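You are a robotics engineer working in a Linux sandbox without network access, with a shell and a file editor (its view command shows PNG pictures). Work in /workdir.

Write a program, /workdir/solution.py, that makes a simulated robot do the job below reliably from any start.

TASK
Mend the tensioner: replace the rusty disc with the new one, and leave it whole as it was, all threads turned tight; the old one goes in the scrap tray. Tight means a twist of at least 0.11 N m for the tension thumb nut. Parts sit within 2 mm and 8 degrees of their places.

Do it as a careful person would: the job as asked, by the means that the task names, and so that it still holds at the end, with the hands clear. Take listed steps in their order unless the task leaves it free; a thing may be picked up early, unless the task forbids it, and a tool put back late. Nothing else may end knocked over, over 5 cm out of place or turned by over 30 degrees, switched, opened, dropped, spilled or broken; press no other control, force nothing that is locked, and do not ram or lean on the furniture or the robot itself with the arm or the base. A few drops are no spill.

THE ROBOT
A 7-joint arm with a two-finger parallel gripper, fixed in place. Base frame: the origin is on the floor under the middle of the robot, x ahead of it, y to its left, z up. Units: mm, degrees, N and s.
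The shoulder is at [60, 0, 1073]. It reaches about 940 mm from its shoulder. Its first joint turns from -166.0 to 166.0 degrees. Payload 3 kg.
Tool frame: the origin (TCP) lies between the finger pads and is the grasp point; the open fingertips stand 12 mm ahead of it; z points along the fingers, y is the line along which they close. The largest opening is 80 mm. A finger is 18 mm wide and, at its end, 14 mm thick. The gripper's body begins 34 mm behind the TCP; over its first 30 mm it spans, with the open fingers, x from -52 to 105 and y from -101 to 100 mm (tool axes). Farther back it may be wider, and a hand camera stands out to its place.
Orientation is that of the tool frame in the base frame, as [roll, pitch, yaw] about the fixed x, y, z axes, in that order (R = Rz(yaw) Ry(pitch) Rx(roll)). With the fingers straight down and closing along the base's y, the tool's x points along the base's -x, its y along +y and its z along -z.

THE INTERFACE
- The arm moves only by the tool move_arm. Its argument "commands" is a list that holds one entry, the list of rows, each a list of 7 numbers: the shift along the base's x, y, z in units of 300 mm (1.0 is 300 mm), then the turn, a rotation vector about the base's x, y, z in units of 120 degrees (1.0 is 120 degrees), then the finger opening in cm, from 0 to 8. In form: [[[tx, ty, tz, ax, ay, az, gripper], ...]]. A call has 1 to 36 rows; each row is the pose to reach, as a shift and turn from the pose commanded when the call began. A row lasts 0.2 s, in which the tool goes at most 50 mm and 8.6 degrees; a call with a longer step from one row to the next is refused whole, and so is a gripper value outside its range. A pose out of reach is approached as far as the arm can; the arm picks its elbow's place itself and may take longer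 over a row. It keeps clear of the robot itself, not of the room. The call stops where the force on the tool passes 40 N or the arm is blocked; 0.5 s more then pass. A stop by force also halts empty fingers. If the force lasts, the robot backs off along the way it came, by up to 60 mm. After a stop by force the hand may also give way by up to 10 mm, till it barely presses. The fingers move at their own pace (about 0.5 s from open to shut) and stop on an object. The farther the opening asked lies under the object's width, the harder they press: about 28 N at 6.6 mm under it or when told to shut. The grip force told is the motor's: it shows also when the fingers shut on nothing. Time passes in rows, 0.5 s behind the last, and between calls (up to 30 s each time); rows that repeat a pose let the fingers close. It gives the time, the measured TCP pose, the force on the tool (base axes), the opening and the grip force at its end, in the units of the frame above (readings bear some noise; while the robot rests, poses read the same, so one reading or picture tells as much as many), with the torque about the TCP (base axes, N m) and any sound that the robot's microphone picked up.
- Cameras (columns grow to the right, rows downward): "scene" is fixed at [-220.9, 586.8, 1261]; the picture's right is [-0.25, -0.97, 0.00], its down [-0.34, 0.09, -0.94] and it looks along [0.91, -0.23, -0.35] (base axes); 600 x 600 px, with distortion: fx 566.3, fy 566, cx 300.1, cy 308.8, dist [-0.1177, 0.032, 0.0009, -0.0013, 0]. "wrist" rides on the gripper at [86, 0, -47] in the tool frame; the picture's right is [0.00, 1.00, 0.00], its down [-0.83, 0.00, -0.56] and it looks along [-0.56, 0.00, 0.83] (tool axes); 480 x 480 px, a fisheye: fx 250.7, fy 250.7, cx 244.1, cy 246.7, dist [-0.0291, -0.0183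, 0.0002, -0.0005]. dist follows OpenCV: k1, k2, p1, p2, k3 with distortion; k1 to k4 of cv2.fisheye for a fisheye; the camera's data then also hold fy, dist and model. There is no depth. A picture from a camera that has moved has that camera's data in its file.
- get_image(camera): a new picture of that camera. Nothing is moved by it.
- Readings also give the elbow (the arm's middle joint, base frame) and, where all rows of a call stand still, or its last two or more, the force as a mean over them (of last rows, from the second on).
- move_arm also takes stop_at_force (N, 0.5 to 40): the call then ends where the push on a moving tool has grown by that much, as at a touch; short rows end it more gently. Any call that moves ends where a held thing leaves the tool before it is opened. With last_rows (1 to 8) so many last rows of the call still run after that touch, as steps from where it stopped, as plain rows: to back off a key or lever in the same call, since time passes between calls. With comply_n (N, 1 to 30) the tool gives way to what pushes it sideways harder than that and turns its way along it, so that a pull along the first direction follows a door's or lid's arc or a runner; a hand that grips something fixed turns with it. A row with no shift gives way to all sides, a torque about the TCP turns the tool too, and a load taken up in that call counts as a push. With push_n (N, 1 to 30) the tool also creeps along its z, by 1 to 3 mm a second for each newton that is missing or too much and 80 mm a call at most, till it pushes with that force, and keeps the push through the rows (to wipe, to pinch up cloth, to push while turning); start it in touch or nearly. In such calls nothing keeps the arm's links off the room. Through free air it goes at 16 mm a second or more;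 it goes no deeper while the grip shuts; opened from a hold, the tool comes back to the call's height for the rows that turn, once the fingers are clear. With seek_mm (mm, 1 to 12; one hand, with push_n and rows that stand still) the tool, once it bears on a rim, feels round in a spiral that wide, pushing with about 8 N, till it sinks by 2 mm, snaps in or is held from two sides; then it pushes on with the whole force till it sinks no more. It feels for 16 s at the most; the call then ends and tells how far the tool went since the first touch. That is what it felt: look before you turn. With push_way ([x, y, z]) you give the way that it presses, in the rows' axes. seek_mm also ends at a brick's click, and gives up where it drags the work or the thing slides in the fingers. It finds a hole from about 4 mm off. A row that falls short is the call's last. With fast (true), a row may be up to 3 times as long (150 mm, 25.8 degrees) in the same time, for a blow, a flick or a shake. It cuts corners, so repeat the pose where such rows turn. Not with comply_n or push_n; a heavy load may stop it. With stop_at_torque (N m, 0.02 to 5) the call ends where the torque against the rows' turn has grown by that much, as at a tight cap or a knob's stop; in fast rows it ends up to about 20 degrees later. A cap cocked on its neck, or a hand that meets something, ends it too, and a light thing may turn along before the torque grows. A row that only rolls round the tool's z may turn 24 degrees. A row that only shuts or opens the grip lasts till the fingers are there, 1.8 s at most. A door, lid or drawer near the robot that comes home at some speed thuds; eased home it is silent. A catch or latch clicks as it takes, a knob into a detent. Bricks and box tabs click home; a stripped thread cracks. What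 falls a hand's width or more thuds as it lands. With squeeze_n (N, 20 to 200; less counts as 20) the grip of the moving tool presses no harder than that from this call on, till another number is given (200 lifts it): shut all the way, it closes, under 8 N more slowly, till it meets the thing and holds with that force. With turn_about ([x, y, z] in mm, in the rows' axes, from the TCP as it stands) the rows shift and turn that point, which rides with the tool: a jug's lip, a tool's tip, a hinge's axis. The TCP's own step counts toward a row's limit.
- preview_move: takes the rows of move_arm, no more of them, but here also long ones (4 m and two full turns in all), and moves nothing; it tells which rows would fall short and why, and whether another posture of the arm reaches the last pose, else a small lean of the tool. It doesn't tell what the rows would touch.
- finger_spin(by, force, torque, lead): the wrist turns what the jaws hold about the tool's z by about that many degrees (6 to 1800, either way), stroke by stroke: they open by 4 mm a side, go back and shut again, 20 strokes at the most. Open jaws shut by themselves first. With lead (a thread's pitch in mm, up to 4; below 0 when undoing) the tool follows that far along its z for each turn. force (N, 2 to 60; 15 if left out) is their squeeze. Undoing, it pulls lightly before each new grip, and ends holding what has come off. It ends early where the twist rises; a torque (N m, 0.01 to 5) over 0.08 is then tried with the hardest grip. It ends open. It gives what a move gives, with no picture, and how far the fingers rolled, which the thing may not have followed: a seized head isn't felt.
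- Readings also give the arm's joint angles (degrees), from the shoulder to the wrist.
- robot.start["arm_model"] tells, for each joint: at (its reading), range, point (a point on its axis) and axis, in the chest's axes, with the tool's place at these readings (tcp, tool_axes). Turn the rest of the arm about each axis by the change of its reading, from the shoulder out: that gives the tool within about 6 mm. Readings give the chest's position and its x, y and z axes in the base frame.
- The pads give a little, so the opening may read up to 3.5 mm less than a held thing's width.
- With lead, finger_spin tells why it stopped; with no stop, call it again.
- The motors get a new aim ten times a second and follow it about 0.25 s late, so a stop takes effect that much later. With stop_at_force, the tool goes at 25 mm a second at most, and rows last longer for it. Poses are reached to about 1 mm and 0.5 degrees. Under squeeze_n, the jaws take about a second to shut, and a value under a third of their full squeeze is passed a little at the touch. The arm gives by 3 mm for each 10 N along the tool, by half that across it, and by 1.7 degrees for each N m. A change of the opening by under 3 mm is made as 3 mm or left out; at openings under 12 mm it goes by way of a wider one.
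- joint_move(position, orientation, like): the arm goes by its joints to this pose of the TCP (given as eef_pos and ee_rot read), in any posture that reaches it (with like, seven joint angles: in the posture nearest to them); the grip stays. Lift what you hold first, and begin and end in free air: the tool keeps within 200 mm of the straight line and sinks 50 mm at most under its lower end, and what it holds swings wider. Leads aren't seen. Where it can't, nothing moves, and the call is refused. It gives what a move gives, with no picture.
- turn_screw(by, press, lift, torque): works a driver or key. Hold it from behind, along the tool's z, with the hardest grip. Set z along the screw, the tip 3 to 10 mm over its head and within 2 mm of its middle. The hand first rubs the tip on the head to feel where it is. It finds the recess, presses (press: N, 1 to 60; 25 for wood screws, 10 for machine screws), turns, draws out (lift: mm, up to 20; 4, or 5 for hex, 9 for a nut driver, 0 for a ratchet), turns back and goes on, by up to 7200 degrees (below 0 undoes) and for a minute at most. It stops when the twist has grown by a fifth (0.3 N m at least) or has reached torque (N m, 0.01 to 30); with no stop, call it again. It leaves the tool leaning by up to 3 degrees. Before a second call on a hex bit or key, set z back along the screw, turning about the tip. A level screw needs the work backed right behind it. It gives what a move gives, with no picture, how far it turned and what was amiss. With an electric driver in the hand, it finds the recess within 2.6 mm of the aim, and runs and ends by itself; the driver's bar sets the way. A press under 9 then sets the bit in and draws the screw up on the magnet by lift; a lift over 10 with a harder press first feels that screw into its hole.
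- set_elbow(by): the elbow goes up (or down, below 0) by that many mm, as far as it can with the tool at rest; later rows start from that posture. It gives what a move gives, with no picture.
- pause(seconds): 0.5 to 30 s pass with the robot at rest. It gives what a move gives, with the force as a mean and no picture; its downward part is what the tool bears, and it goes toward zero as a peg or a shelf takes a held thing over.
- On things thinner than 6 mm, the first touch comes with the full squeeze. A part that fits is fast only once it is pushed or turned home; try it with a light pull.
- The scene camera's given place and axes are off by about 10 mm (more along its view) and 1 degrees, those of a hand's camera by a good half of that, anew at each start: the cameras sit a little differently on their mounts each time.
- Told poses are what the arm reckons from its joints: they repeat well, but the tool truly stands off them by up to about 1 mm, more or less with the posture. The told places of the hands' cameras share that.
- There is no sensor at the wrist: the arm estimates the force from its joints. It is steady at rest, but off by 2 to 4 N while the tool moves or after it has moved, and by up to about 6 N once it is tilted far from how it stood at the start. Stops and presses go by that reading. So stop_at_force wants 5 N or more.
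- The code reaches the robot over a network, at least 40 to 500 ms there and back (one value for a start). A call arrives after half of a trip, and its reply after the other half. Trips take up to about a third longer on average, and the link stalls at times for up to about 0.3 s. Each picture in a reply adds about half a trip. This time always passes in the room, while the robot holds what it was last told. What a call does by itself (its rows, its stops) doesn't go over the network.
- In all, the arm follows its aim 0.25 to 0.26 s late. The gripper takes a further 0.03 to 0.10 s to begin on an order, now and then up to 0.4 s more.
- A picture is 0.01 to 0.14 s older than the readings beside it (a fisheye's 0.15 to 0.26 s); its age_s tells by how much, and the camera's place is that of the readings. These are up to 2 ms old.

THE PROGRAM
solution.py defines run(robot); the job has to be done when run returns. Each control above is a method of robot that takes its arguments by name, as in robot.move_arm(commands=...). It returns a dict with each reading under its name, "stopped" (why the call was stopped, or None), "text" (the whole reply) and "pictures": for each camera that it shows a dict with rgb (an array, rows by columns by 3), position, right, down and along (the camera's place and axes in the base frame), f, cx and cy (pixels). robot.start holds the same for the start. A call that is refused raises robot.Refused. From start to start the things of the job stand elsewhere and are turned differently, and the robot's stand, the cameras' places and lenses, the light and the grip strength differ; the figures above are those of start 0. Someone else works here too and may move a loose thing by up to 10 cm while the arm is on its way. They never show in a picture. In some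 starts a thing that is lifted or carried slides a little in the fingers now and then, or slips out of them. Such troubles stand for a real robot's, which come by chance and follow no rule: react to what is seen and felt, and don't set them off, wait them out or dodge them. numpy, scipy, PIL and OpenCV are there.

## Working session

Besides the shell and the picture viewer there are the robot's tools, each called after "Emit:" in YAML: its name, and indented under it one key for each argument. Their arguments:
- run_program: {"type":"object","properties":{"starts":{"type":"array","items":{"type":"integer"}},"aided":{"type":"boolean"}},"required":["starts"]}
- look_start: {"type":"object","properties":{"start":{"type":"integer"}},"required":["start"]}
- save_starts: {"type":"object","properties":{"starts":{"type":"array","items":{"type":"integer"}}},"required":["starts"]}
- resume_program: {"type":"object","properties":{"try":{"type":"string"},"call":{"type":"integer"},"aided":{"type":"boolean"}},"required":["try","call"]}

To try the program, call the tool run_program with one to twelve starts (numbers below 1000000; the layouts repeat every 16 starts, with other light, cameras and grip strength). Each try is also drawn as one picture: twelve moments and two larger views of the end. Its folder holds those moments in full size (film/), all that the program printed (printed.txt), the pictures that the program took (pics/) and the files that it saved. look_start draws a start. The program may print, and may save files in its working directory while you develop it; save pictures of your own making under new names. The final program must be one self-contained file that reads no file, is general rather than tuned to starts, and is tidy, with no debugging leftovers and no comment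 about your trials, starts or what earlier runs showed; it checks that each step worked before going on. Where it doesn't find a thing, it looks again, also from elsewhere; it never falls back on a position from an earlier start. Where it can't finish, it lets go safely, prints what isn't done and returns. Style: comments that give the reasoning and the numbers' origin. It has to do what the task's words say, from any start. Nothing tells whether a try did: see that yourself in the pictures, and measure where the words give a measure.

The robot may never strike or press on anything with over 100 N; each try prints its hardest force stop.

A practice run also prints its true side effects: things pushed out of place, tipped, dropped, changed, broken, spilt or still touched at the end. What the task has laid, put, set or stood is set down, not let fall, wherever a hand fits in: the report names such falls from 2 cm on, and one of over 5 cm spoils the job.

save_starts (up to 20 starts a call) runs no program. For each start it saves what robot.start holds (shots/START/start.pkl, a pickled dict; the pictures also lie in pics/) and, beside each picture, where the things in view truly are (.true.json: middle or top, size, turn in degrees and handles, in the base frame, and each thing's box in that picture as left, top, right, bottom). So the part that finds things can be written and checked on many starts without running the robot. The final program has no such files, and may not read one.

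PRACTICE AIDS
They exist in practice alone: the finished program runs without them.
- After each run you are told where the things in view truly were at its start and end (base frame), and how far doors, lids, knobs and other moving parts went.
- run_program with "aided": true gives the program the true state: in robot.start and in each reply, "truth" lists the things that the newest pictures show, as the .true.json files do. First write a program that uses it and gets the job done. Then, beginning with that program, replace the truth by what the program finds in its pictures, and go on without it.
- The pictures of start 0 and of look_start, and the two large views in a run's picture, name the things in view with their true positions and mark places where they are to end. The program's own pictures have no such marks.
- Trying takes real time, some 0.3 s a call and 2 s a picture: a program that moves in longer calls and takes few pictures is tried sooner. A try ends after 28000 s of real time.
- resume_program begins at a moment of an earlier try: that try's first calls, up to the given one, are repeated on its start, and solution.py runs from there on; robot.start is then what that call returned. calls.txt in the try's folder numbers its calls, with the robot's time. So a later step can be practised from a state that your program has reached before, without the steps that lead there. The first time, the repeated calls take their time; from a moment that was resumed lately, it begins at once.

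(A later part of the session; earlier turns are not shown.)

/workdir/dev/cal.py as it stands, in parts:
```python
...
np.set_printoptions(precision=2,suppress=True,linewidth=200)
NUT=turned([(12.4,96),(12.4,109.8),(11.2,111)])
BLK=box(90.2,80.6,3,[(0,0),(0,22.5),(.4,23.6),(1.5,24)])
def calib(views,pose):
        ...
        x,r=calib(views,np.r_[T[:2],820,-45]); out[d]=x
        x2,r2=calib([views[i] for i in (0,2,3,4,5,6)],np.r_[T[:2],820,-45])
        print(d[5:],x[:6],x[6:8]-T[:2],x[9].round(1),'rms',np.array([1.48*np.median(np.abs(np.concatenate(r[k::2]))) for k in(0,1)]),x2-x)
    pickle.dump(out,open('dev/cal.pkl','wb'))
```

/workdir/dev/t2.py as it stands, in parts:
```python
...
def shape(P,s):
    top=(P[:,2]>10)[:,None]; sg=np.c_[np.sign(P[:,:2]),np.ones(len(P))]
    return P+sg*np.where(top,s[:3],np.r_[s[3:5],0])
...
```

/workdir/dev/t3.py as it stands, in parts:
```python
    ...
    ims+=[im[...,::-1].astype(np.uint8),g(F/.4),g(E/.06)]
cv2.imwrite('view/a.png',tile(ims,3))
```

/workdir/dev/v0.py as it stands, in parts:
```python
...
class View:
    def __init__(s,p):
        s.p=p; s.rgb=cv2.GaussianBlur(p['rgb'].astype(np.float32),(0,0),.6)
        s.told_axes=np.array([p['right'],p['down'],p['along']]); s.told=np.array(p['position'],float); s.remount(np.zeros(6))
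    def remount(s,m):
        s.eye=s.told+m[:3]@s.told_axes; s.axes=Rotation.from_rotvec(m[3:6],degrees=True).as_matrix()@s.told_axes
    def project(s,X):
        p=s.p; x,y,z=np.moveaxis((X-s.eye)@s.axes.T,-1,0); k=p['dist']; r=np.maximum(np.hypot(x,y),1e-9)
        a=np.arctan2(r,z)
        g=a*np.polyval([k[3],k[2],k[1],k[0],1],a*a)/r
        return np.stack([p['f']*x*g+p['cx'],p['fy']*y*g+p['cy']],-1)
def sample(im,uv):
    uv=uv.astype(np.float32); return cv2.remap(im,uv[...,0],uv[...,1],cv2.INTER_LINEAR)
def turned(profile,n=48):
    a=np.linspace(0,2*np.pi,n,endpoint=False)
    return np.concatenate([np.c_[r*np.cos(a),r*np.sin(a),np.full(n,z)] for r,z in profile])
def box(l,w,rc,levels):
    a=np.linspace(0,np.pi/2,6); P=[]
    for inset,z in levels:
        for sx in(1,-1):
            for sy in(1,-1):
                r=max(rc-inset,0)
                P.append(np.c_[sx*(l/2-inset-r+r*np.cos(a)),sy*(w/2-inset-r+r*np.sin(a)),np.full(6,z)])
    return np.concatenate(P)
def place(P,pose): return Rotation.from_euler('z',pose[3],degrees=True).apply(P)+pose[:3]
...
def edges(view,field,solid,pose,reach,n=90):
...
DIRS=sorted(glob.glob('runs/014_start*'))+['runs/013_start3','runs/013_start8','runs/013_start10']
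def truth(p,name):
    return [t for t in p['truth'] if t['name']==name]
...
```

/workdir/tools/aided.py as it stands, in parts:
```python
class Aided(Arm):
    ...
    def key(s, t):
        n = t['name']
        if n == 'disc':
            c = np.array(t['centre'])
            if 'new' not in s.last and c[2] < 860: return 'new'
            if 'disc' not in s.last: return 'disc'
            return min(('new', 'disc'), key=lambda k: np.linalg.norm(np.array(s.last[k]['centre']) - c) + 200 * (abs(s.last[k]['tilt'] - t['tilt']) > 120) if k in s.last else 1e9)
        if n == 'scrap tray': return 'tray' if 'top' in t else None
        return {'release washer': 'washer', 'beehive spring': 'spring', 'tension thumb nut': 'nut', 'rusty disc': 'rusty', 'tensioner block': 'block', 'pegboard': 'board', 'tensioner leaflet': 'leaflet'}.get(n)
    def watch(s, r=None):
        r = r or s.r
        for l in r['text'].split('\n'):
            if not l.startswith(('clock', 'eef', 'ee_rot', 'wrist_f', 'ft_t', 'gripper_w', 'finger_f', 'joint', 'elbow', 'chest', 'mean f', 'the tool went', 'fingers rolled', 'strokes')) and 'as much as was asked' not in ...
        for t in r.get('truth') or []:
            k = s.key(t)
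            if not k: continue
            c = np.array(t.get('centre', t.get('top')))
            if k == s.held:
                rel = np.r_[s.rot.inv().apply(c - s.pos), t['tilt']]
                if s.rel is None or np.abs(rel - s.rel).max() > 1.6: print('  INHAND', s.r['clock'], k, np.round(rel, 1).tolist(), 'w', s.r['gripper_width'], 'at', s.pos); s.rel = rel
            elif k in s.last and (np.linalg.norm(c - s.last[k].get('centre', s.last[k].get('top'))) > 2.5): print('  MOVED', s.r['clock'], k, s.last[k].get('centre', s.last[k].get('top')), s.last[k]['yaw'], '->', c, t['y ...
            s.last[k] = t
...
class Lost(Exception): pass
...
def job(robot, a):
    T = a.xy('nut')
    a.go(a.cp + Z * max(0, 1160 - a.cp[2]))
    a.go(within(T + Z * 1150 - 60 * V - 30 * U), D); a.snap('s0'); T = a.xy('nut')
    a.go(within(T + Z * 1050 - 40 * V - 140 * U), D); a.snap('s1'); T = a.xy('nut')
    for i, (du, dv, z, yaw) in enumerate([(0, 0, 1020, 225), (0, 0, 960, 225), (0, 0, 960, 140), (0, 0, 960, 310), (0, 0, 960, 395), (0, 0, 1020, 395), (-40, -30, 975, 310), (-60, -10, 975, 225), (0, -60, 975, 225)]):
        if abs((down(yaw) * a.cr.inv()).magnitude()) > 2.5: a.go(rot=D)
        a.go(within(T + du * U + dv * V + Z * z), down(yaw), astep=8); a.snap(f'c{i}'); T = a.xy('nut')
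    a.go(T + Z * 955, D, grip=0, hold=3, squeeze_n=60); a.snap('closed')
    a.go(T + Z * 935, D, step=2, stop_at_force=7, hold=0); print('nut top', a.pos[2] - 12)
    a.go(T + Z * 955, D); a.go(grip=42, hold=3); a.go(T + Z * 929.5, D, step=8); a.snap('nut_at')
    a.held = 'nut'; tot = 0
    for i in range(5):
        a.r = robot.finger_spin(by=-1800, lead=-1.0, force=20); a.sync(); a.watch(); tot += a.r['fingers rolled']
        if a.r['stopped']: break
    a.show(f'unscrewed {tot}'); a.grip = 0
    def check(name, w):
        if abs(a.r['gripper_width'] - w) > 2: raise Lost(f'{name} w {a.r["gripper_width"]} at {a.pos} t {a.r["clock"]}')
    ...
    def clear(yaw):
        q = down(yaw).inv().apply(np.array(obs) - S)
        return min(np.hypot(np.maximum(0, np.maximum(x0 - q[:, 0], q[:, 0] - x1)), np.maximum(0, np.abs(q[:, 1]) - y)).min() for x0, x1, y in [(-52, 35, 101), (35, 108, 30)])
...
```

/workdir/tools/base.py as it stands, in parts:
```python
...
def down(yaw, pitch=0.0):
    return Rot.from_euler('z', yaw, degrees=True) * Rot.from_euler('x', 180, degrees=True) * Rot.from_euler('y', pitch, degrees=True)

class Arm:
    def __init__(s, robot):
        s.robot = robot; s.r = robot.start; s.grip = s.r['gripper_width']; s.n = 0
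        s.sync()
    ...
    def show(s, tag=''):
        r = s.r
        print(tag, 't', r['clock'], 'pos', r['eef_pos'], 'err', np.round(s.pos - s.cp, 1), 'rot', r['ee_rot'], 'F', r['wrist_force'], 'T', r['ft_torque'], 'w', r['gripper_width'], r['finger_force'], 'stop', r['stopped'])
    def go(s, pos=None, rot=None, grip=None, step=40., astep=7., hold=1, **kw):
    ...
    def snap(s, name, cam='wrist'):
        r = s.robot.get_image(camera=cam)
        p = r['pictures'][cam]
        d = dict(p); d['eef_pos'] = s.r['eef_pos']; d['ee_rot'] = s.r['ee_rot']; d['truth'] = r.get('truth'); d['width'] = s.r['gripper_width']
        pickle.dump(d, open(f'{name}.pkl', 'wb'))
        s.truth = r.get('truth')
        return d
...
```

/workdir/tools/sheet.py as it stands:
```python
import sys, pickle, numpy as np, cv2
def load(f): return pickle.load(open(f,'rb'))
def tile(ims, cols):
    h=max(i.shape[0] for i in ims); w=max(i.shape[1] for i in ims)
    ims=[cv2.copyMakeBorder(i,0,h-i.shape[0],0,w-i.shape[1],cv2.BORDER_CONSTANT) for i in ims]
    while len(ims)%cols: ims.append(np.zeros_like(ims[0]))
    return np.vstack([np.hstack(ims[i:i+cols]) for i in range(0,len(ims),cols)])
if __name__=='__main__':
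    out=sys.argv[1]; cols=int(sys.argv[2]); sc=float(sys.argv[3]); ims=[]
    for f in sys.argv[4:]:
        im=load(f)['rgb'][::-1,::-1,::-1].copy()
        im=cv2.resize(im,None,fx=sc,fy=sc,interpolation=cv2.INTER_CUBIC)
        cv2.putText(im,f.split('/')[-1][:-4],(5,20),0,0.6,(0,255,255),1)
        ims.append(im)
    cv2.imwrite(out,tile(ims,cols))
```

```bash
cd /workdir; python3 - <<'E'
s=open('dev/cal.py').read()
s=s.replace("NUT=turned([(12.4,96),(12.4,109.8),(11.2,111)])","NUT=turned([(12.8,99),(12.8,109.3),(11.1,111)])")
s=s.replace("BLK=box(90.2,80.6,3,[(0,0),(0,22.5),(.4,23.6),(1.5,24)])","BLK=box(90,80,3,[(0,0),(0,21.5),(.4,23),(1.5,24.1),(3,24.5)])")
s=s.replace("for i in (0,2,3,4,5,6)]","for i in (0,1,2,3,4,5,6)]")
open('dev/cal.py','w').write(s)
E
export OMP_NUM_THREADS=1 OPENBLAS_NUM_THREADS=1; python3 dev/cal.py | cut -c1-170
cat > dev/t6.py <<'E'
import sys; sys.path.insert(0,'dev'); sys.path.insert(0,'tools')
from cal import *
from sheet import tile
cal=load('dev/cal.pkl')
PARTS=dict(nut=([(12.8,3),(12.8,13.3),(11.1,15)],(-1,0,.3),'tension thumb nut'),spring=([(9.3,0),(9.3,1.5),(5.6,18)],(-1,0,.3),'beehive spring'),washer=([(11.5,0),(11.5,6)],(0,1,-1),'release washer'),
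 disc=([(8,0),(15,4),(15,5)],(-1,0,1),'disc'),new=([(15,0),(15,1),(8,5)],(-1,0,1),'disc'))
def fit(views,solid,w,pose,freez):
    x=np.array(pose[:3],float)
    for reach in (8,4,2.5):
        obs=[]
        for v in views:
            uv=v.project(place(turned([(24,0)]),np.r_[x,0])); wood=np.median(sample(v.rgb,uv[None])[0],0)
            obs.append((v,*edges(v,(v.rgb/wood)@np.float32(w),solid,np.r_[x,0],reach,60)))
        def res(y): return np.concatenate([np.sum((v.project(P+y[:3])-m)*n,1)-y[3] for v,P,m,n in obs]+[[(y[2]-pose[2])*(.01 if freez else 100)]])
        o=least_squares(res,np.r_[x,0],loss='cauchy',f_scale=reach/4); x=o.x[:3]
    return o.x,np.sum(np.abs(o.fun)<1)/60/len(views),obs
ims=[]
for name,(prof,w,tn) in PARTS.items():
    R=[]
    for d in DIRS:
        try: ps=[load(f'{d}/{name}_{k}.pkl') for k in ('high','over','shut2')]
        except Exception: continue
        vs=[View(p) for p in ps[:2]]
        for v in vs: v.remount(cal[d][:6])
        T=np.r_[ps[1]['eef_pos'][:2],840 if name=='new' else 820]; S=turned(prof)
        a,qa,_=fit(vs[:1],S,w,T,0); b,qb,obs=fit(vs[1:],S,w,T,0); c,qc,_=fit(vs,S,w,T,1)
        tt=[np.array(t['centre']) for t in (ps[1]['truth'] or []) if t['name']==tn and np.linalg.norm(np.array(t['centre'])-T)<20]
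        e=b[:2]-tt[0][:2] if tt else [np.nan]*2
        U=np.array([1,-1])/2**.5; V=np.array([1,1])/2**.5
        R.append(np.r_[(a-b)[:2]@U,(a-b)[:2]@V,e@U,e@V,c[2]-T[2],b[3],qa,qb,qc])
        if d in DIRS[:4]:
            v,P,m,n=obs[0]; im=cv2.resize(v.p['rgb'][...,::-1],None,fx=4,fy=4,interpolation=cv2.INTER_CUBIC); uv=v.project(P+b[:3])
            for p,q in zip(uv,m): cv2.circle(im,tuple(((p+.5)*4).astype(int)),1,(0,255,255),-1); cv2.circle(im,tuple(((q+.5)*4).astype(int)),1,(0,0,255),-1)
            k=(uv.mean(0)*4).astype(int); ims.append(im[k[1]-130:k[1]+130,k[0]-150:k[0]+150][::-1,::-1])
    R=np.array(R); print(name,'mean',np.nanmean(R,0),'\n   sd',np.nanstd(R,0),'min q',R[:,6:].min(0))
cv2.imwrite('view/a.png',tile([ims[j*4+i] for i in range(4) for j in range(5)],5))
E
python3 dev/t6.py
```

```text
014_start1 [-4.86  2.22 -5.1   0.57 -0.72 -0.6 ] [-0.53 -0.14] -44.5 rms [0.58 0.55] [ 0.06 -0.14  0.1   0.02 -0.    0.   -0.12  0.08  0.   -0.01]
014_start11 [ 2.35 -3.65  5.43  0.    0.51 -1.13] [ 1.47 -0.43] -45.2 rms [0.56 0.35] [-0.16  0.29  0.32 -0.08 -0.03  0.14 -0.01 -0.02 -0.    0.12]
014_start12 [-3.37  4.99  4.1   0.34 -0.59  0.36] [-0.45  0.08] -44.8 rms [0.57 0.38] [-0.    0.05  0.19  0.02  0.02 -0.    0.01  0.01  0.    0.  ]
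014_start13 [-1.65 -2.71 -3.1  -0.32 -0.78  0.39] [0.51 0.29] -44.9 rms [0.57 0.33] [ 0.03 -0.12  0.04  0.02 -0.   -0.01 -0.08  0.04  0.   -0.08]
014_start14 [-5.07 -0.84 -0.85  0.07  0.33 -0.45] [-0.8   0.38] -45.1 rms [0.57 0.51] [-0.32  0.22 -0.06 -0.08 -0.13  0.24  0.04  0.02  0.    0.32]
014_start15 [-0.37 -3.81  1.59  0.43 -0.3  -0.22] [-0.24 -0.41] -45.1 rms [0.57 0.42] [-0.03 -0.2  -0.13  0.02 -0.02 -0.01 -0.1  -0.04  0.   -0.02]
014_start2 [ -1.44  -5.61 -14.87   0.14   0.02  -0.26] [-0.09 -0.96] -45.1 rms [0.54 0.32] [ 0.03  0.05  0.2  -0.03  0.01  0.02  0.02 -0.05 -0.    0.05]
014_start4 [ -1.21 -14.38  -4.66   0.46  -0.25  -0.1 ] [ 0.54 -0.73] -44.7 rms [0.59 0.5 ] [ 0.25 -0.05  0.14  0.02  0.07 -0.11 -0.01  0.02  0.   -0.1 ]
014_start5 [-0.32 -1.39 -7.79  0.16 -0.41 -0.2 ] [-0.9  -0.06] -44.8 rms [0.58 0.35] [ 0.05 -0.46 -0.38  0.12  0.03 -0.09 -0.05  0.02  0.   -0.03]
014_start6 [-1.45 -1.37  5.91  0.14  0.01  0.54] [-1.34  0.81] -44.8 rms [0.55 0.32] [ 0.07  0.02  0.33  0.    0.03 -0.01  0.02 -0.01 -0.    0.03]
014_start7 [-3.46 -6.66 16.55  0.04  0.66  0.66] [-0.77 -0.3 ] -44.8 rms [0.58 0.5 ] [ 0.47  0.03  0.58  0.07  0.15 -0.22  0.11  0.09  0.   -0.15]
014_start9 [-0.72 -1.24 -0.93  0.39  0.21 -0.44] [-0.06 -0.49] -45.2 rms [0.57 0.33] [-0.09 -0.2  -0.25  0.04 -0.02  0.09  0.04 -0.04  0.    0.06]
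013_start3 [ -3.16  -7.16 -15.34   0.42  -0.34   0.27] [-0.49  0.96] -44.9 rms [0.33 0.31] [ 0.06 -0.    0.18 -0.01  0.03 -0.    0.06 -0.02 -0.   -0.01]
013_start8 [-5.62  0.02  2.54  0.35 -0.5  -0.2 ] [ 0.08 -0.37] -45.1 rms [0.51 0.31] [ 0.17  0.06  0.38  0.01  0.05 -0.11 -0.03  0.06 -0.   -0.13]
013_start10 [ 2.95  0.5  -4.52  0.52  0.35 -0.24] [-0.17 -1.94] -45.1 rms [0.76 0.59] [ 0.11  0.3   0.38 -0.06  0.02  0.03  0.02  0.05  0.    0.14]
nut mean [ 0.03 -0.1   0.05  0.04  0.49 -0.17  1.02  1.02  1.01] 
   sd [0.19 0.33 0.65 0.8  0.71 0.07 0.   0.   0.  ] min q [1.02 1.02 1.  ]
spring mean [-0.11 -0.28  0.05 -0.28  0.28 -0.79  1.    0.87  0.93] 
   sd [0.27 0.18 0.66 0.82 0.42 0.09 0.03 0.06 0.05] min q [0.92 0.77 0.82]
washer mean [ 0.03  0.11  0.31 -0.05  0.29 -1.41  1.02  1.02  0.99] 
   sd [0.2  0.33 0.69 0.75 0.71 0.11 0.   0.   0.02] min q [1.02 1.02 0.93]
disc mean [-0.11 -0.67  0.3   0.38  2.17 -1.6   0.98  0.94  0.93] 
   sd [0.29 0.23 0.75 0.74 0.54 0.12 0.03 0.03 0.04] min q [0.88 0.9  0.85]
new mean [-0.34 -0.2   0.63  0.4   0.65 -0.21  1.    0.79  0.82] 
   sd [0.3  0.41 0.66 0.76 1.29 0.12 0.02 0.03 0.04] min q [0.95 0.72 0.74]
```

View /workdir/view/a.png

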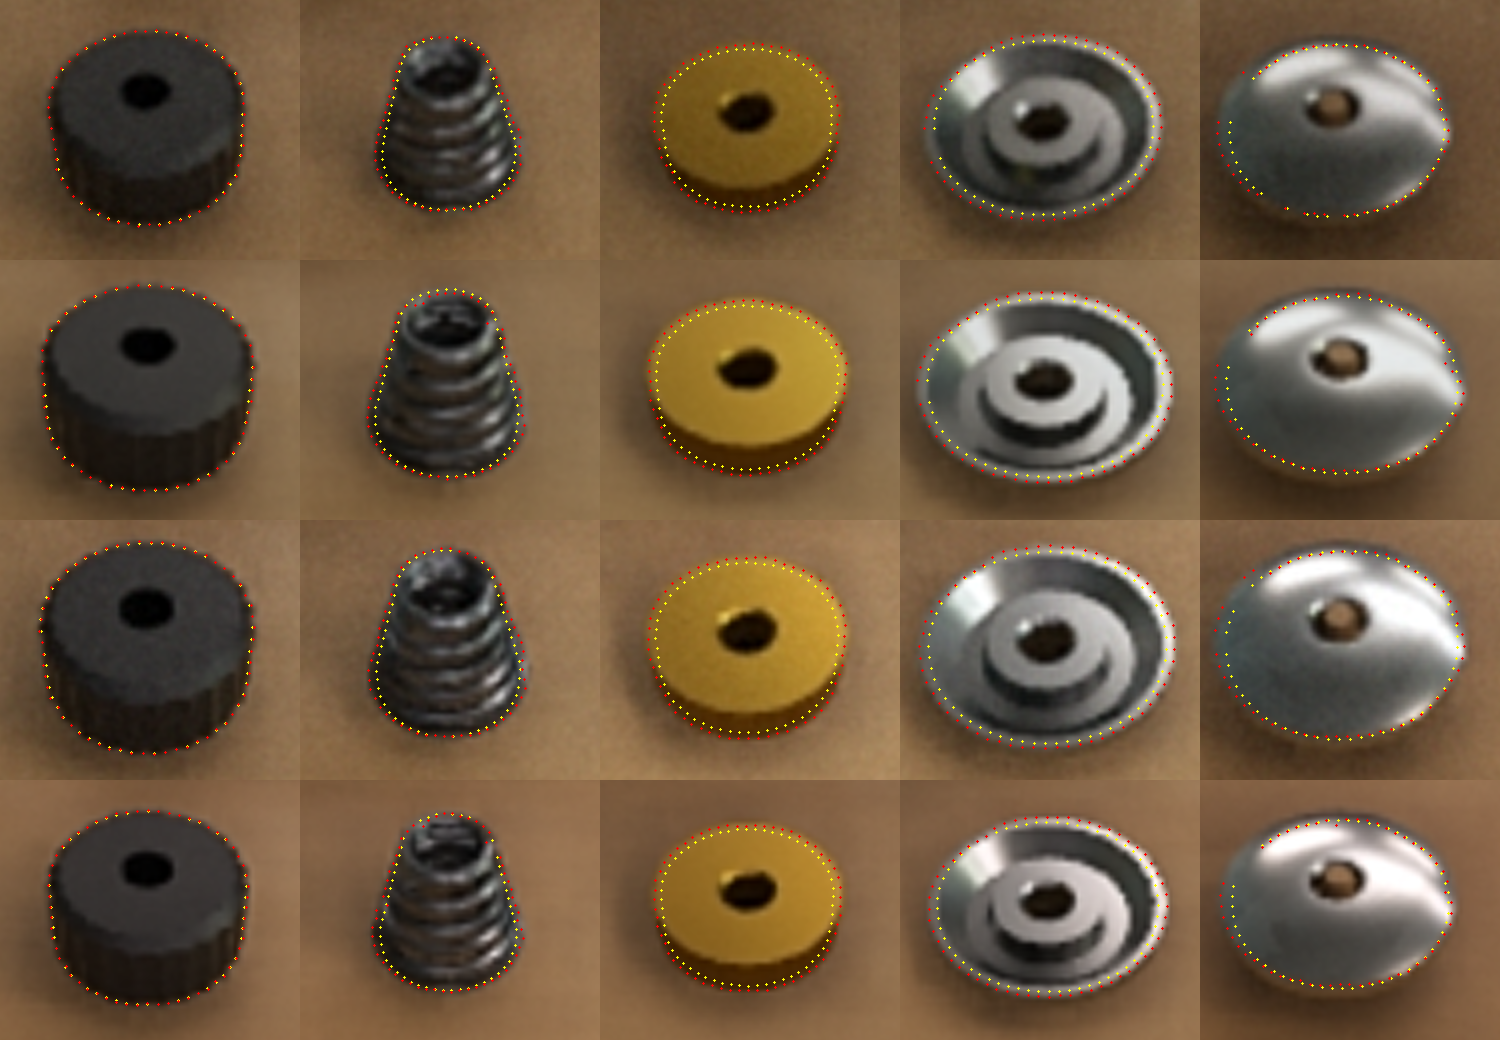

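```bash
cd /workdir; python3 - <<'E'
s=open('dev/t6.py').read()
a=s.index("PARTS="); b=s.index("def fit")
s=s[:a]+"""PARTS=dict(nut=([(12.8,3),(12.8,13.3),(11.1,15)],(-1,0,.3),'tension thumb nut'),spring=([(9.6,0),(9.6,1.5),(5.8,18)],(-1,0,.7),'beehive spring'),washer=([(12,0),(12,6)],(0,1,-1),'release washer'),
 disc=([(15.9,5)],(-1,0,1),'disc'),new=([(15.9,1.5),(9,5)],(-1,0,1),'disc'))
"""+s[b:]
s=s.replace("(v.rgb/wood)@np.float32(w)","np.log(v.rgb+8)@np.float32(w)")
open('dev/t6.py','w').write(s)
E
export OMP_NUM_THREADS=1 OPENBLAS_NUM_THREADS=1; python3 dev/t6.py
```

```text
nut mean [ 0.02 -0.16  0.06  0.1   0.62  0.21  1.01  1.01  1.  ] 
   sd [0.2  0.33 0.66 0.81 0.7  0.08 0.01 0.01 0.01] min q [1.   1.   0.99]
spring mean [ 0.06 -0.38  0.14  0.01  0.81  0.18  0.98  0.88  0.92] 
   sd [0.25 0.21 0.67 0.75 0.53 0.1  0.05 0.03 0.03] min q [0.85 0.8  0.84]
washer mean [-0.03 -0.37  0.3   0.33  1.12 -0.34  1.02  0.96  0.96] 
   sd [0.2  0.31 0.71 0.78 0.68 0.12 0.   0.05 0.02] min q [1.02 0.83 0.92]
disc mean [-0.31 -0.13  0.3   0.05  0.98 -0.95  1.02  1.02  0.97] 
   sd [0.21 0.21 0.73 0.7  0.45 0.2  0.   0.   0.04] min q [1.   1.02 0.88]
new mean [ 0.16 -0.19  0.31  0.35  0.29 -0.41  1.01  1.02  0.98] 
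   sd [0.26 0.4  0.62 0.73 1.09 0.11 0.01 0.   0.02] min q [0.98 1.   0.93]
```

View /workdir/view/a.png

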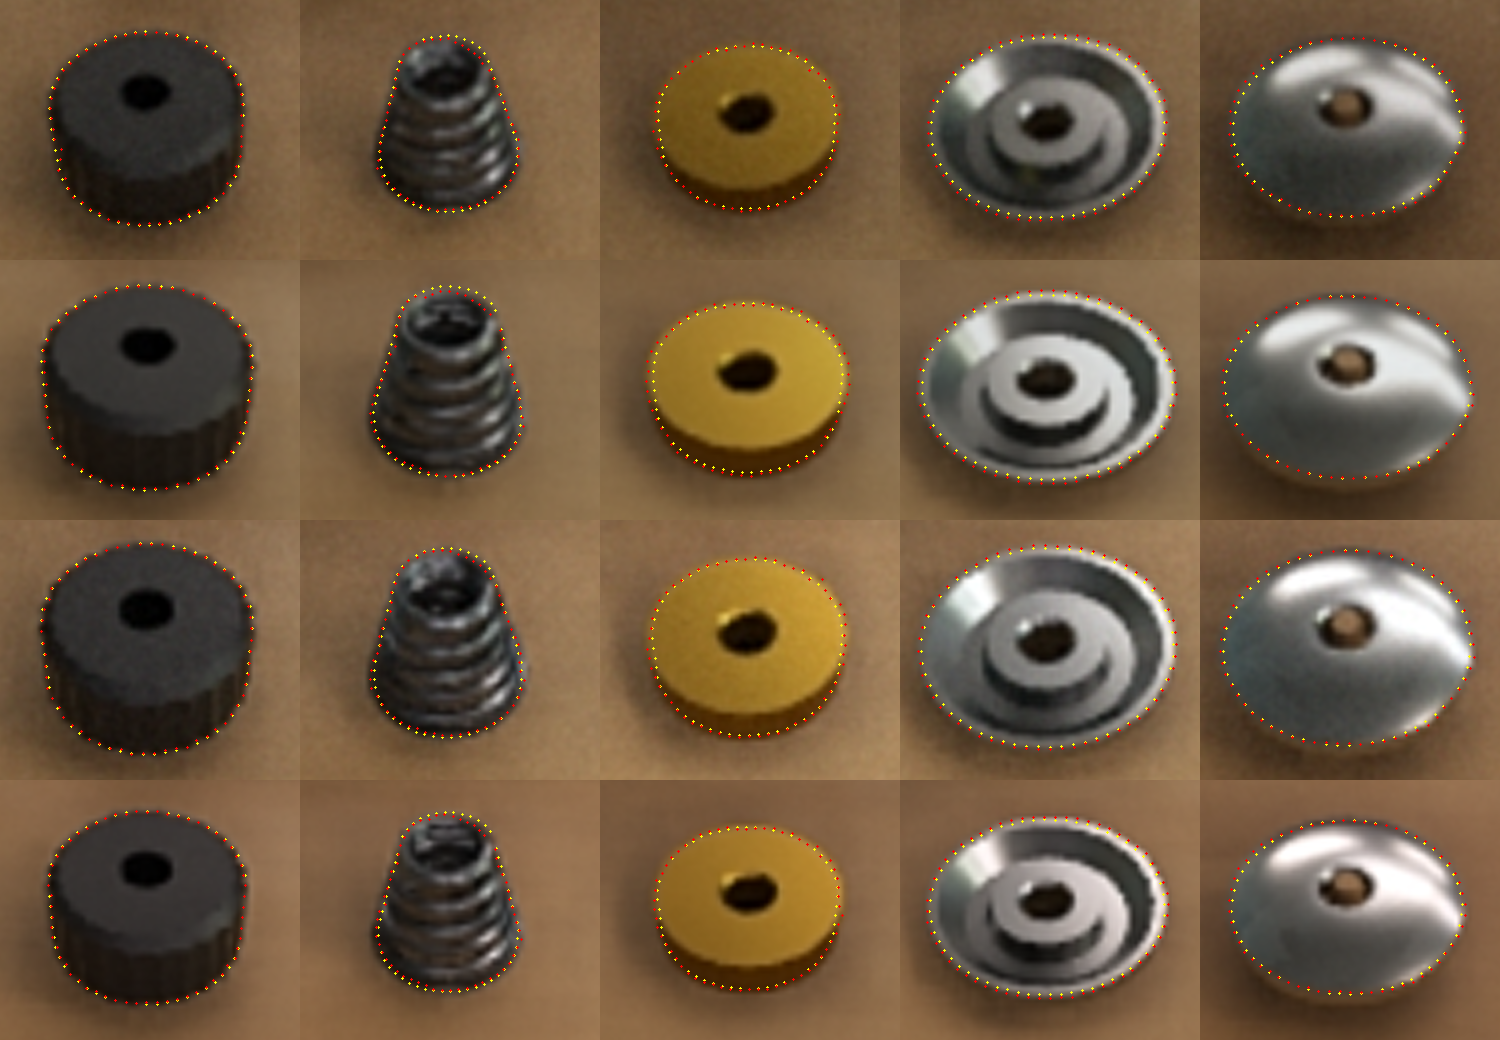

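```bash
cd /workdir; cat > dev/t7.py <<'E'
import sys; sys.path.insert(0,'dev'); sys.path.insert(0,'tools')
from cal import *
cal=load('dev/cal.pkl')
U=np.array([1,-1,0])/2**.5; V=np.array([1,1,0])/2**.5
def tone(v,P):
    L=np.log(sample(v.rgb,v.project(P)[None])[0]+6); return np.c_[L[:,0]-L[:,1],L[:,2]-L[:,1],L[:,0]]
ring=lambda c,r,z:turned([(r,z)])+np.r_[c[:2],0]
R={}
for d in DIRS:
    def get(n):
        v=View(load(f'{d}/{n}.pkl')); v.remount(cal[d][:6]); return v
    T=cal[d][6:9]; v=get('s0'); w=np.median(tone(v,np.r_[ring(T,70,820),ring(T,85,820)]),0); add=lambda k,t:R.setdefault(k,[]).append(np.median(t,0)-w)
    R.setdefault('wood',[]).append(w)
    add('green',tone(v,ring(T,33,844)))
    tr=np.array(truth(v.p,'scrap tray')[0]['top']); add('red',tone(v,ring(tr,25,824)))
    pb=np.array(truth(v.p,'pegboard')[0]['centre']); add('board',tone(v,ring(pb,45,832)))
    bp=truth(v.p,'belt pack')
    add('sheet',tone(v,ring(T-340*U+60*V,20,820))); add('leaflet',tone(v,ring(T+310*U-20*V,10,820)));add('purple',tone(v,ring(T+110*U+120*V,15,886)))
    for n,r,z in [('nut_over',8,835),('spring_over',5,829),('washer_over',8,826),('disc_over',10,824),('new_over',10,844),('rusty_left',10,828)]:
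        try: v=get(n)
        except Exception: continue
        add(n,tone(v,ring(v.p['eef_pos'],r,z))); add(n+'_around',tone(v,ring(v.p['eef_pos'],26,z-4)))
        if n in('disc_over','new_over'):
            rr=np.arange(0,16,.5); Lg=np.array([tone(v,ring(v.p['eef_pos'],r,z))[:,2] for r in rr])
            R.setdefault(n+'_rough',[]).append([np.median(np.abs(np.diff(Lg[11:26],2,axis=0)).sum(0)),0,0])
for k,x in R.items(): x=np.array(x); print(k.ljust(20),x.mean(0),x.std(0),x.min(0),x.max(0))
E
python3 dev/t7.py
```

```text
wood                 [ 0.25 -0.37  4.98] [0.04 0.03 0.1 ] [ 0.16 -0.42  4.8 ] [ 0.33 -0.32  5.2 ]
green                [-0.72  0.2  -1.04] [0.02 0.01 0.05] [-0.77  0.18 -1.12] [-0.67  0.21 -0.92]
red                  [ 0.78  0.35 -0.15] [0.08 0.01 0.11] [ 0.64  0.33 -0.37] [ 0.96  0.36 -0.03]
board                [ 0.05 -0.09 -0.07] [0.01 0.01 0.04] [ 0.03 -0.11 -0.12] [ 0.06 -0.09  0.03]
sheet                [-0.27  0.36  0.05] [0.01 0.01 0.05] [-0.28  0.34 -0.05] [-0.25  0.38  0.18]
leaflet              [-0.22  0.24 -0.35] [0.1  0.03 0.22] [-0.6   0.14 -1.15] [-0.18  0.27 -0.14]
purple               [-0.05  0.49  0.22] [0.04 0.03 0.09] [-0.1   0.45  0.06] [0.03 0.57 0.35]
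nut_over             [-0.21  0.35 -0.83] [0.01 0.01 0.11] [-0.23  0.32 -1.  ] [-0.2   0.36 -0.62]
nut_over_around      [-0.01  0.03 -0.03] [0.01 0.01 0.08] [-0.03  0.01 -0.15] [-0.    0.04  0.15]
spring_over          [-0.2   0.29 -0.95] [0.02 0.02 0.1 ] [-0.23  0.24 -1.13] [-0.17  0.33 -0.73]
spring_over_around   [-0.01  0.03  0.01] [0.01 0.01 0.08] [-0.02  0.01 -0.15] [0.   0.04 0.14]
washer_over          [ 0.01 -0.63  0.17] [0.01 0.03 0.12] [-0.01 -0.67  0.03] [ 0.03 -0.54  0.36]
washer_over_around   [-0.02  0.02  0.08] [0.   0.01 0.07] [-0.03  0.01 -0.01] [-0.01  0.03  0.24]
disc_over            [-0.23  0.34 -0.25] [0.01 0.01 0.19] [-0.25  0.31 -0.65] [-0.21  0.36  0.03]
disc_over_around     [-0.02  0.04  0.09] [0.   0.01 0.05] [-0.03  0.02  0.  ] [-0.02  0.06  0.16]
disc_over_rough      [0.88 0.   0.  ] [0.15 0.   0.  ] [0.65 0.   0.  ] [1.1 0.  0. ]
new_over             [-0.24  0.34  0.03] [0.01 0.01 0.11] [-0.26  0.33 -0.19] [-0.22  0.35  0.2 ]
new_over_around      [ 0.01  0.02 -0.07] [0.01 0.01 0.07] [-0.01 -0.   -0.18] [0.02 0.04 0.03]
new_over_rough       [0.14 0.   0.  ] [0.05 0.   0.  ] [0.1 0.  0. ] [0.27 0.   0.  ]
rusty_left           [ 0.3   0.02 -0.51] [0.01 0.01 0.14] [ 0.28 -0.   -0.79] [ 0.32  0.04 -0.39]
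rusty_left_around    [ 0.65  0.35 -0.18] [0.19 0.01 0.12] [ 0.4   0.33 -0.41] [ 1.14  0.37 -0.06]
```

```bash
cd /workdir; cat > dev/core.py <<'E'
"""Mend the thread tensioner: swap its rusty disc for the new one.

From the foot up, the post carries the rusty disc, a good disc, the release
washer, the spring and the thumb nut.  The nut is spun off, the good parts are
set aside on the bench, the rusty disc is laid in the scrap tray, and the stack
is rebuilt on the new disc and tightened.

Things are found by fitting their outlines to the hand camera's pictures.  That
camera's mount is off by up to 15 mm, so it is first calibrated on the tensioner.
Units: mm, degrees, N.  A pose is (x, y, z of the thing's foot, yaw).
"""
from dataclasses import dataclass

import cv2
import numpy as np
from scipy.ndimage import distance_transform_edt, gaussian_filter1d
from scipy.optimize import least_squares
from scipy.spatial import ConvexHull
from scipy.spatial.transform import Rotation

UP = np.array([0.0, 0.0, 1.0])

# The robot, from its description.
SHOULDER = np.array([60.0, 0.0, 1073.0])
FINGERTIP = 12.0                # ahead of the TCP
FINGER = np.array([18.0, 14.0])  # width and thickness
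# Footprint of the hand's body in tool axes: the palm, and the camera beside it.
HAND = np.array([(x, y, 0.0) for x in np.linspace(-52, 108, 12) for y in np.linspace(-101, 101, 15)
                 if x < 40 or abs(y) < 32])
TOUCH = 7.0                     # N; the force estimate wanders by up to 5 N

# Heights above the bench, measured on the tensioner and its surroundings.
BENCH = 820.0                   # above the floor; nominal, until the nut has been touched
POST_TIP = 107.0
NUT_TOP = 111.0
THREAD_START = 102.0            # the nut's foot, where its thread takes hold
PITCH = 1.0
TRAY_FLOOR = 4.0
LEVELS = np.array([0.0, 12.0, 20.0, 24.5])  # bench, pegboard, a peg's collar, the block's base
CRUISE = 140.0                  # for the TCP: a held part clears the post by 15 mm
SURVEY = 335.0                  # for the TCP: the fingers clear the standing leaflet by 55 mm
TRAY_INSIDE = np.array([104.0, 84.0])

# Colours as (log R/G, log B/G), which shade leaves alone.  All but the first are
# differences from the bench's wood, so a camera's colour cast drops out, too.
WOOD_TONE = np.array([0.25, -0.37])
WOOD, GREEN, RED = (0.0, 0.0), (-0.72, 0.2), (0.7, 0.35)
GREY, YELLOW, RUST = (-0.23, 0.34), (0.0, -0.6), (0.3, 0.02)
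PALETTE = [WOOD, GREEN, RED, GREY, YELLOW, RUST]

TRIES = 4


class Stuck(Exception):
    """The job can't go on."""


class Slipped(Exception):
    """The part has left the jaws."""


# ---------------------------------------------------------------- shapes

def unit(vectors):
    return vectors / np.maximum(np.linalg.norm(vectors, axis=-1, keepdims=True), 1e-9)


def apart(a, b):
    """Distance as seen from above."""
    return np.linalg.norm(a[..., :2] - b[..., :2], axis=-1)


def wrapped(angle, period=360.0):
    return (angle + period / 2) % period - period / 2


def spun(points, yaw):
    c, s = np.cos(np.radians(yaw)), np.sin(np.radians(yaw))
    return points @ np.array([[c, s, 0], [-s, c, 0], [0, 0, 1]])


def placed(points, pose):
    return spun(points, pose[3]) + pose[:3]


def turned(*profile):
    """Points of a round thing, from pairs of radius and height."""
    a = np.linspace(0, 2 * np.pi, 48, endpoint=False)
    return np.concatenate([np.c_[r * np.cos(a), r * np.sin(a), np.full(48, z)] for r, z in profile])


def slab(length, width, *profile):
    """Points of a box with round corners, from pairs of corner radius and height."""
    points = turned(*profile)
    core = np.array([length, width, 0]) / 2 - max(r for r, _ in profile) * (1 - UP)
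    return points + np.sign(spun(points, 1)) * core


@dataclass(eq=False)
class Shape:
    """How a convex thing looks."""
    points: np.ndarray
    colour: tuple
    dark: float = 0.0           # how much its being darker than its surroundings counts
    lowest: float = -np.inf     # its outline is too faint to use below this height


@dataclass(eq=False)
class Part:
    name: str
    shape: Shape
    width: float                # as the jaws read it
    seat: float                 # its foot in the stack, above the bench
    bite: float                 # fingertips above its foot, so that they miss the part below


BLOCK = Shape(slab(90, 80, (3, 0), (3, 21.5), (2.6, 23), (1.5, 24.1), (0.1, 24.5)), GREEN, lowest=20)
TRAY = Shape(slab(110, 90, (8, 0), (8, 25)), RED, lowest=20)
DOME_UP = turned((16.1, 1.5), (9, 5))

NUT = Part('thumb nut', Shape(turned((12.7, 3), (12.7, 13.3), (11, 15)), GREY, 0.6), 24.4, 96, 1.5)
SPRING = Part('spring', Shape(turned((9.5, 0), (9.5, 1.5), (5.7, 18)), GREY, 0.2), 18.5, 78, 1.0)
WASHER = Part('washer', Shape(turned((12.1, 0), (12.1, 6)), YELLOW), 22.4, 72, 1.0)
DISC = Part('good disc', Shape(turned((16.3, 5)), GREY), 29.6, 67, 0.7)
RUSTY = Part('rusty disc', Shape(DOME_UP, RUST, 0.3), 29.6, 62, -0.3)
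NEW = Part('new disc', Shape(DOME_UP, GREY), 29.6, 62, -0.3)
NUT_ON_POST = Shape(NUT.shape.points + NUT.seat * UP, GREY, 0.6)


# ---------------------------------------------------------------- seeing

class View:
    """A picture and its camera.  Its tones are the two colour ratios, and log R for brightness."""

    def __init__(self, picture, wood=WOOD_TONE, mount=np.zeros(6)):
        self.camera = picture
        smooth = cv2.GaussianBlur(picture['rgb'].astype(np.float32), (0, 0), 0.6)
        r, g, b = cv2.split(np.log(smooth + 6))     # the offset keeps the grain of black areas down
        self.tones = np.dstack([r - g - wood[0], b - g - wood[1], r]).astype(np.float32)
        self.fisheye = picture.get('model') == 'fisheye'
        self.remount(mount)

    def remount(self, mount):
        """Correct the told place by a shift and a turn in the camera's own axes."""
        told = np.array([self.camera[axis] for axis in ('right', 'down', 'along')])
        self.eye = self.camera['position'] + mount[:3] @ told
        self.axes = cv2.Rodrigues(np.radians(mount[3:]))[0] @ told

    def project(self, points):
        camera, k = self.camera, self.camera['dist']
        x, y, z = np.moveaxis((points - self.eye) @ self.axes.T, -1, 0)
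        off_axis = np.maximum(np.hypot(x, y), 1e-9)
        if self.fisheye:
            angle = np.arctan2(off_axis, z)
            scale = angle * np.polyval([k[3], k[2], k[1], k[0], 1], angle ** 2) / off_axis
        else:                   # only for rough searches, so the tangential terms don't matter
            slope = off_axis / np.maximum(z, 1e-3)
            scale = slope * np.polyval([k[1], k[0], 1], np.minimum(slope, 1) ** 2) / off_axis
        return np.stack([camera['f'] * x * scale + camera['cx'], camera['fy'] * y * scale + camera['cy']], -1)

    def read(self, pixels):
        u, v = np.moveaxis(np.clip(pixels, -9, 9999).astype(np.float32), -1, 0)
        return cv2.remap(self.tones, np.atleast_2d(u), np.atleast_2d(v), cv2.INTER_LINEAR).reshape(*u.shape, 3)

    def shows(self, pixels):
        inside = np.all((pixels >= 0) & (pixels <= np.array(self.tones.shape[1::-1]) - 1), axis=-1)
        if self.fisheye:        # the lens's circle ends at 1 rad, and the hand fills the picture's lower end
            ray = (pixels - [self.camera['cx'], self.camera['cy']]) / self.camera['f']
            inside &= (np.linalg.norm(ray, axis=-1) < 1) & (ray[..., 1] < 0.17)
        return inside

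    def outline(self, shape, pose, count):
        """Evenly spread points of the shape that lie on its outline from here."""
        rays = placed(shape.points, pose) - self.eye
        ahead = unit(rays.mean(0))
        across = unit(np.cross(ahead, self.axes[1]))
        flat = np.c_[rays @ across, rays @ np.cross(ahead, across)] / (rays @ ahead)[:, None]
        corners = ConvexHull(flat).vertices
        loop = np.r_[corners, corners[0]]
        run = np.r_[0, np.cumsum(np.linalg.norm(np.diff(flat[loop], axis=0), axis=1))]
        stations = np.linspace(0, run[-1], count, endpoint=False)
        return np.stack([np.interp(stations, run, c) for c in shape.points[loop].T], -1)

    def edges(self, shape, pose, reach):
        """Search `reach` pixels across the outline for the step from the shape's colour to what is behind it.

        Returns the outline's points, the pixels found, the outward normals, and how many points were tried.
        """
        points = self.outline(shape, pose, 72)
        pixels = self.project(placed(points, pose))
        normals = unit(np.roll(pixels, -1, 0) - np.roll(pixels, 1, 0))[:, ::-1] * [1, -1]
        normals *= np.sign(np.sum(normals * (pixels - pixels.mean(0))))
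        offsets = np.arange(-reach - 2, reach + 2.1, 0.2)
        profiles = self.read(pixels[:, None] + offsets[:, None] * normals[:, None])
        behind = profiles[:, -6:, :2].mean(1)
        contrast = unit(np.c_[shape.colour - behind, np.full(len(points), -shape.dark)])
        likeness = np.einsum('nsk,nk->ns', profiles, contrast)
        fall = -5 * gaussian_filter1d(likeness, 3, axis=1, order=1)[:, 10:-10]      # per pixel
        steepest = fall.argmax(1)
        tried = points[:, 2] > shape.lowest
        # True edges fall by 0.1 to 0.3 a pixel, the grain of the picture by under 0.04.
        good = tried & (fall.max(1) > 0.05) & (steepest > 0) & (steepest < fall.shape[1] - 1)
        found = pixels + offsets[10 + steepest, None] * normals
        return points[good], found[good], normals[good], tried.sum()


def fit(views, shapes, pose, loose, mount=None, reaches=(9, 5, 2.5)):
    """Move the shapes' common pose till their outlines lie on the edges in all views.

    `loose` marks the pose's entries that may change.  Given a `mount`, the camera's is fitted as well.
    Returns the pose, the mount and the share of the outline that matches in the worst view.
    """
    state = np.r_[pose, np.zeros(6) if mount is None else mount]
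    free = np.r_[loose, [mount is not None] * 6].astype(bool)

    def misses(matches):
        return [np.sum((view.project(placed(points, state[:4])) - found) * normals, 1)
                for view, points, found, normals, _ in matches]

    def residuals(values, matches):
        state[free] = values
        if mount is not None:
            for view in views:
                view.remount(state[4:])
        # The mount's usual error, 10 mm and 1 degree, holds what the views leave open.
        return np.concatenate(misses(matches) + [state[4:7] / 20, state[7:] / 2])

    for reach in reaches:
        residuals(state[free], [])
        matches = [(view, *view.edges(shape, state[:4], reach)) for view in views for shape in shapes]
        best = least_squares(residuals, state[free], loss='cauchy', f_scale=reach / 4, max_nfev=12, args=(matches,))
        residuals(best.x, [])
    shares = [np.sum(np.abs(miss) < 1.2) / max(match[4], 1) for miss, match in zip(misses(matches), matches)]
    return state[:4], state[4:], np.reshape(shares, (len(views), -1)).mean(1).min()


class Plan:
    """A view redrawn from straight above, on the level plane through `pose` and along its axes."""

    def __init__(self, view, pose, half=440, cell=2.0):
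        self.pose, self.half, self.cell = np.array(pose), half, cell
        x, y = np.meshgrid(*[np.arange(-half, half + cell / 2, cell)] * 2)
        self.points = placed(np.dstack([x, y, 0 * x]), self.pose)
        pixels = view.project(self.points)
        self.seen = view.shows(pixels)
        self.tones = view.read(pixels)[..., :2]
        self.nearest = np.linalg.norm(self.tones[:, :, None] - np.array(PALETTE), axis=-1).argmin(-1)

    def having(self, colour):
        return self.seen & (self.nearest == PALETTE.index(colour))

    def morphed(self, mask, operation, size):
        kernel = np.ones((2 * int(size / self.cell / 2) + 1,) * 2, np.uint8)
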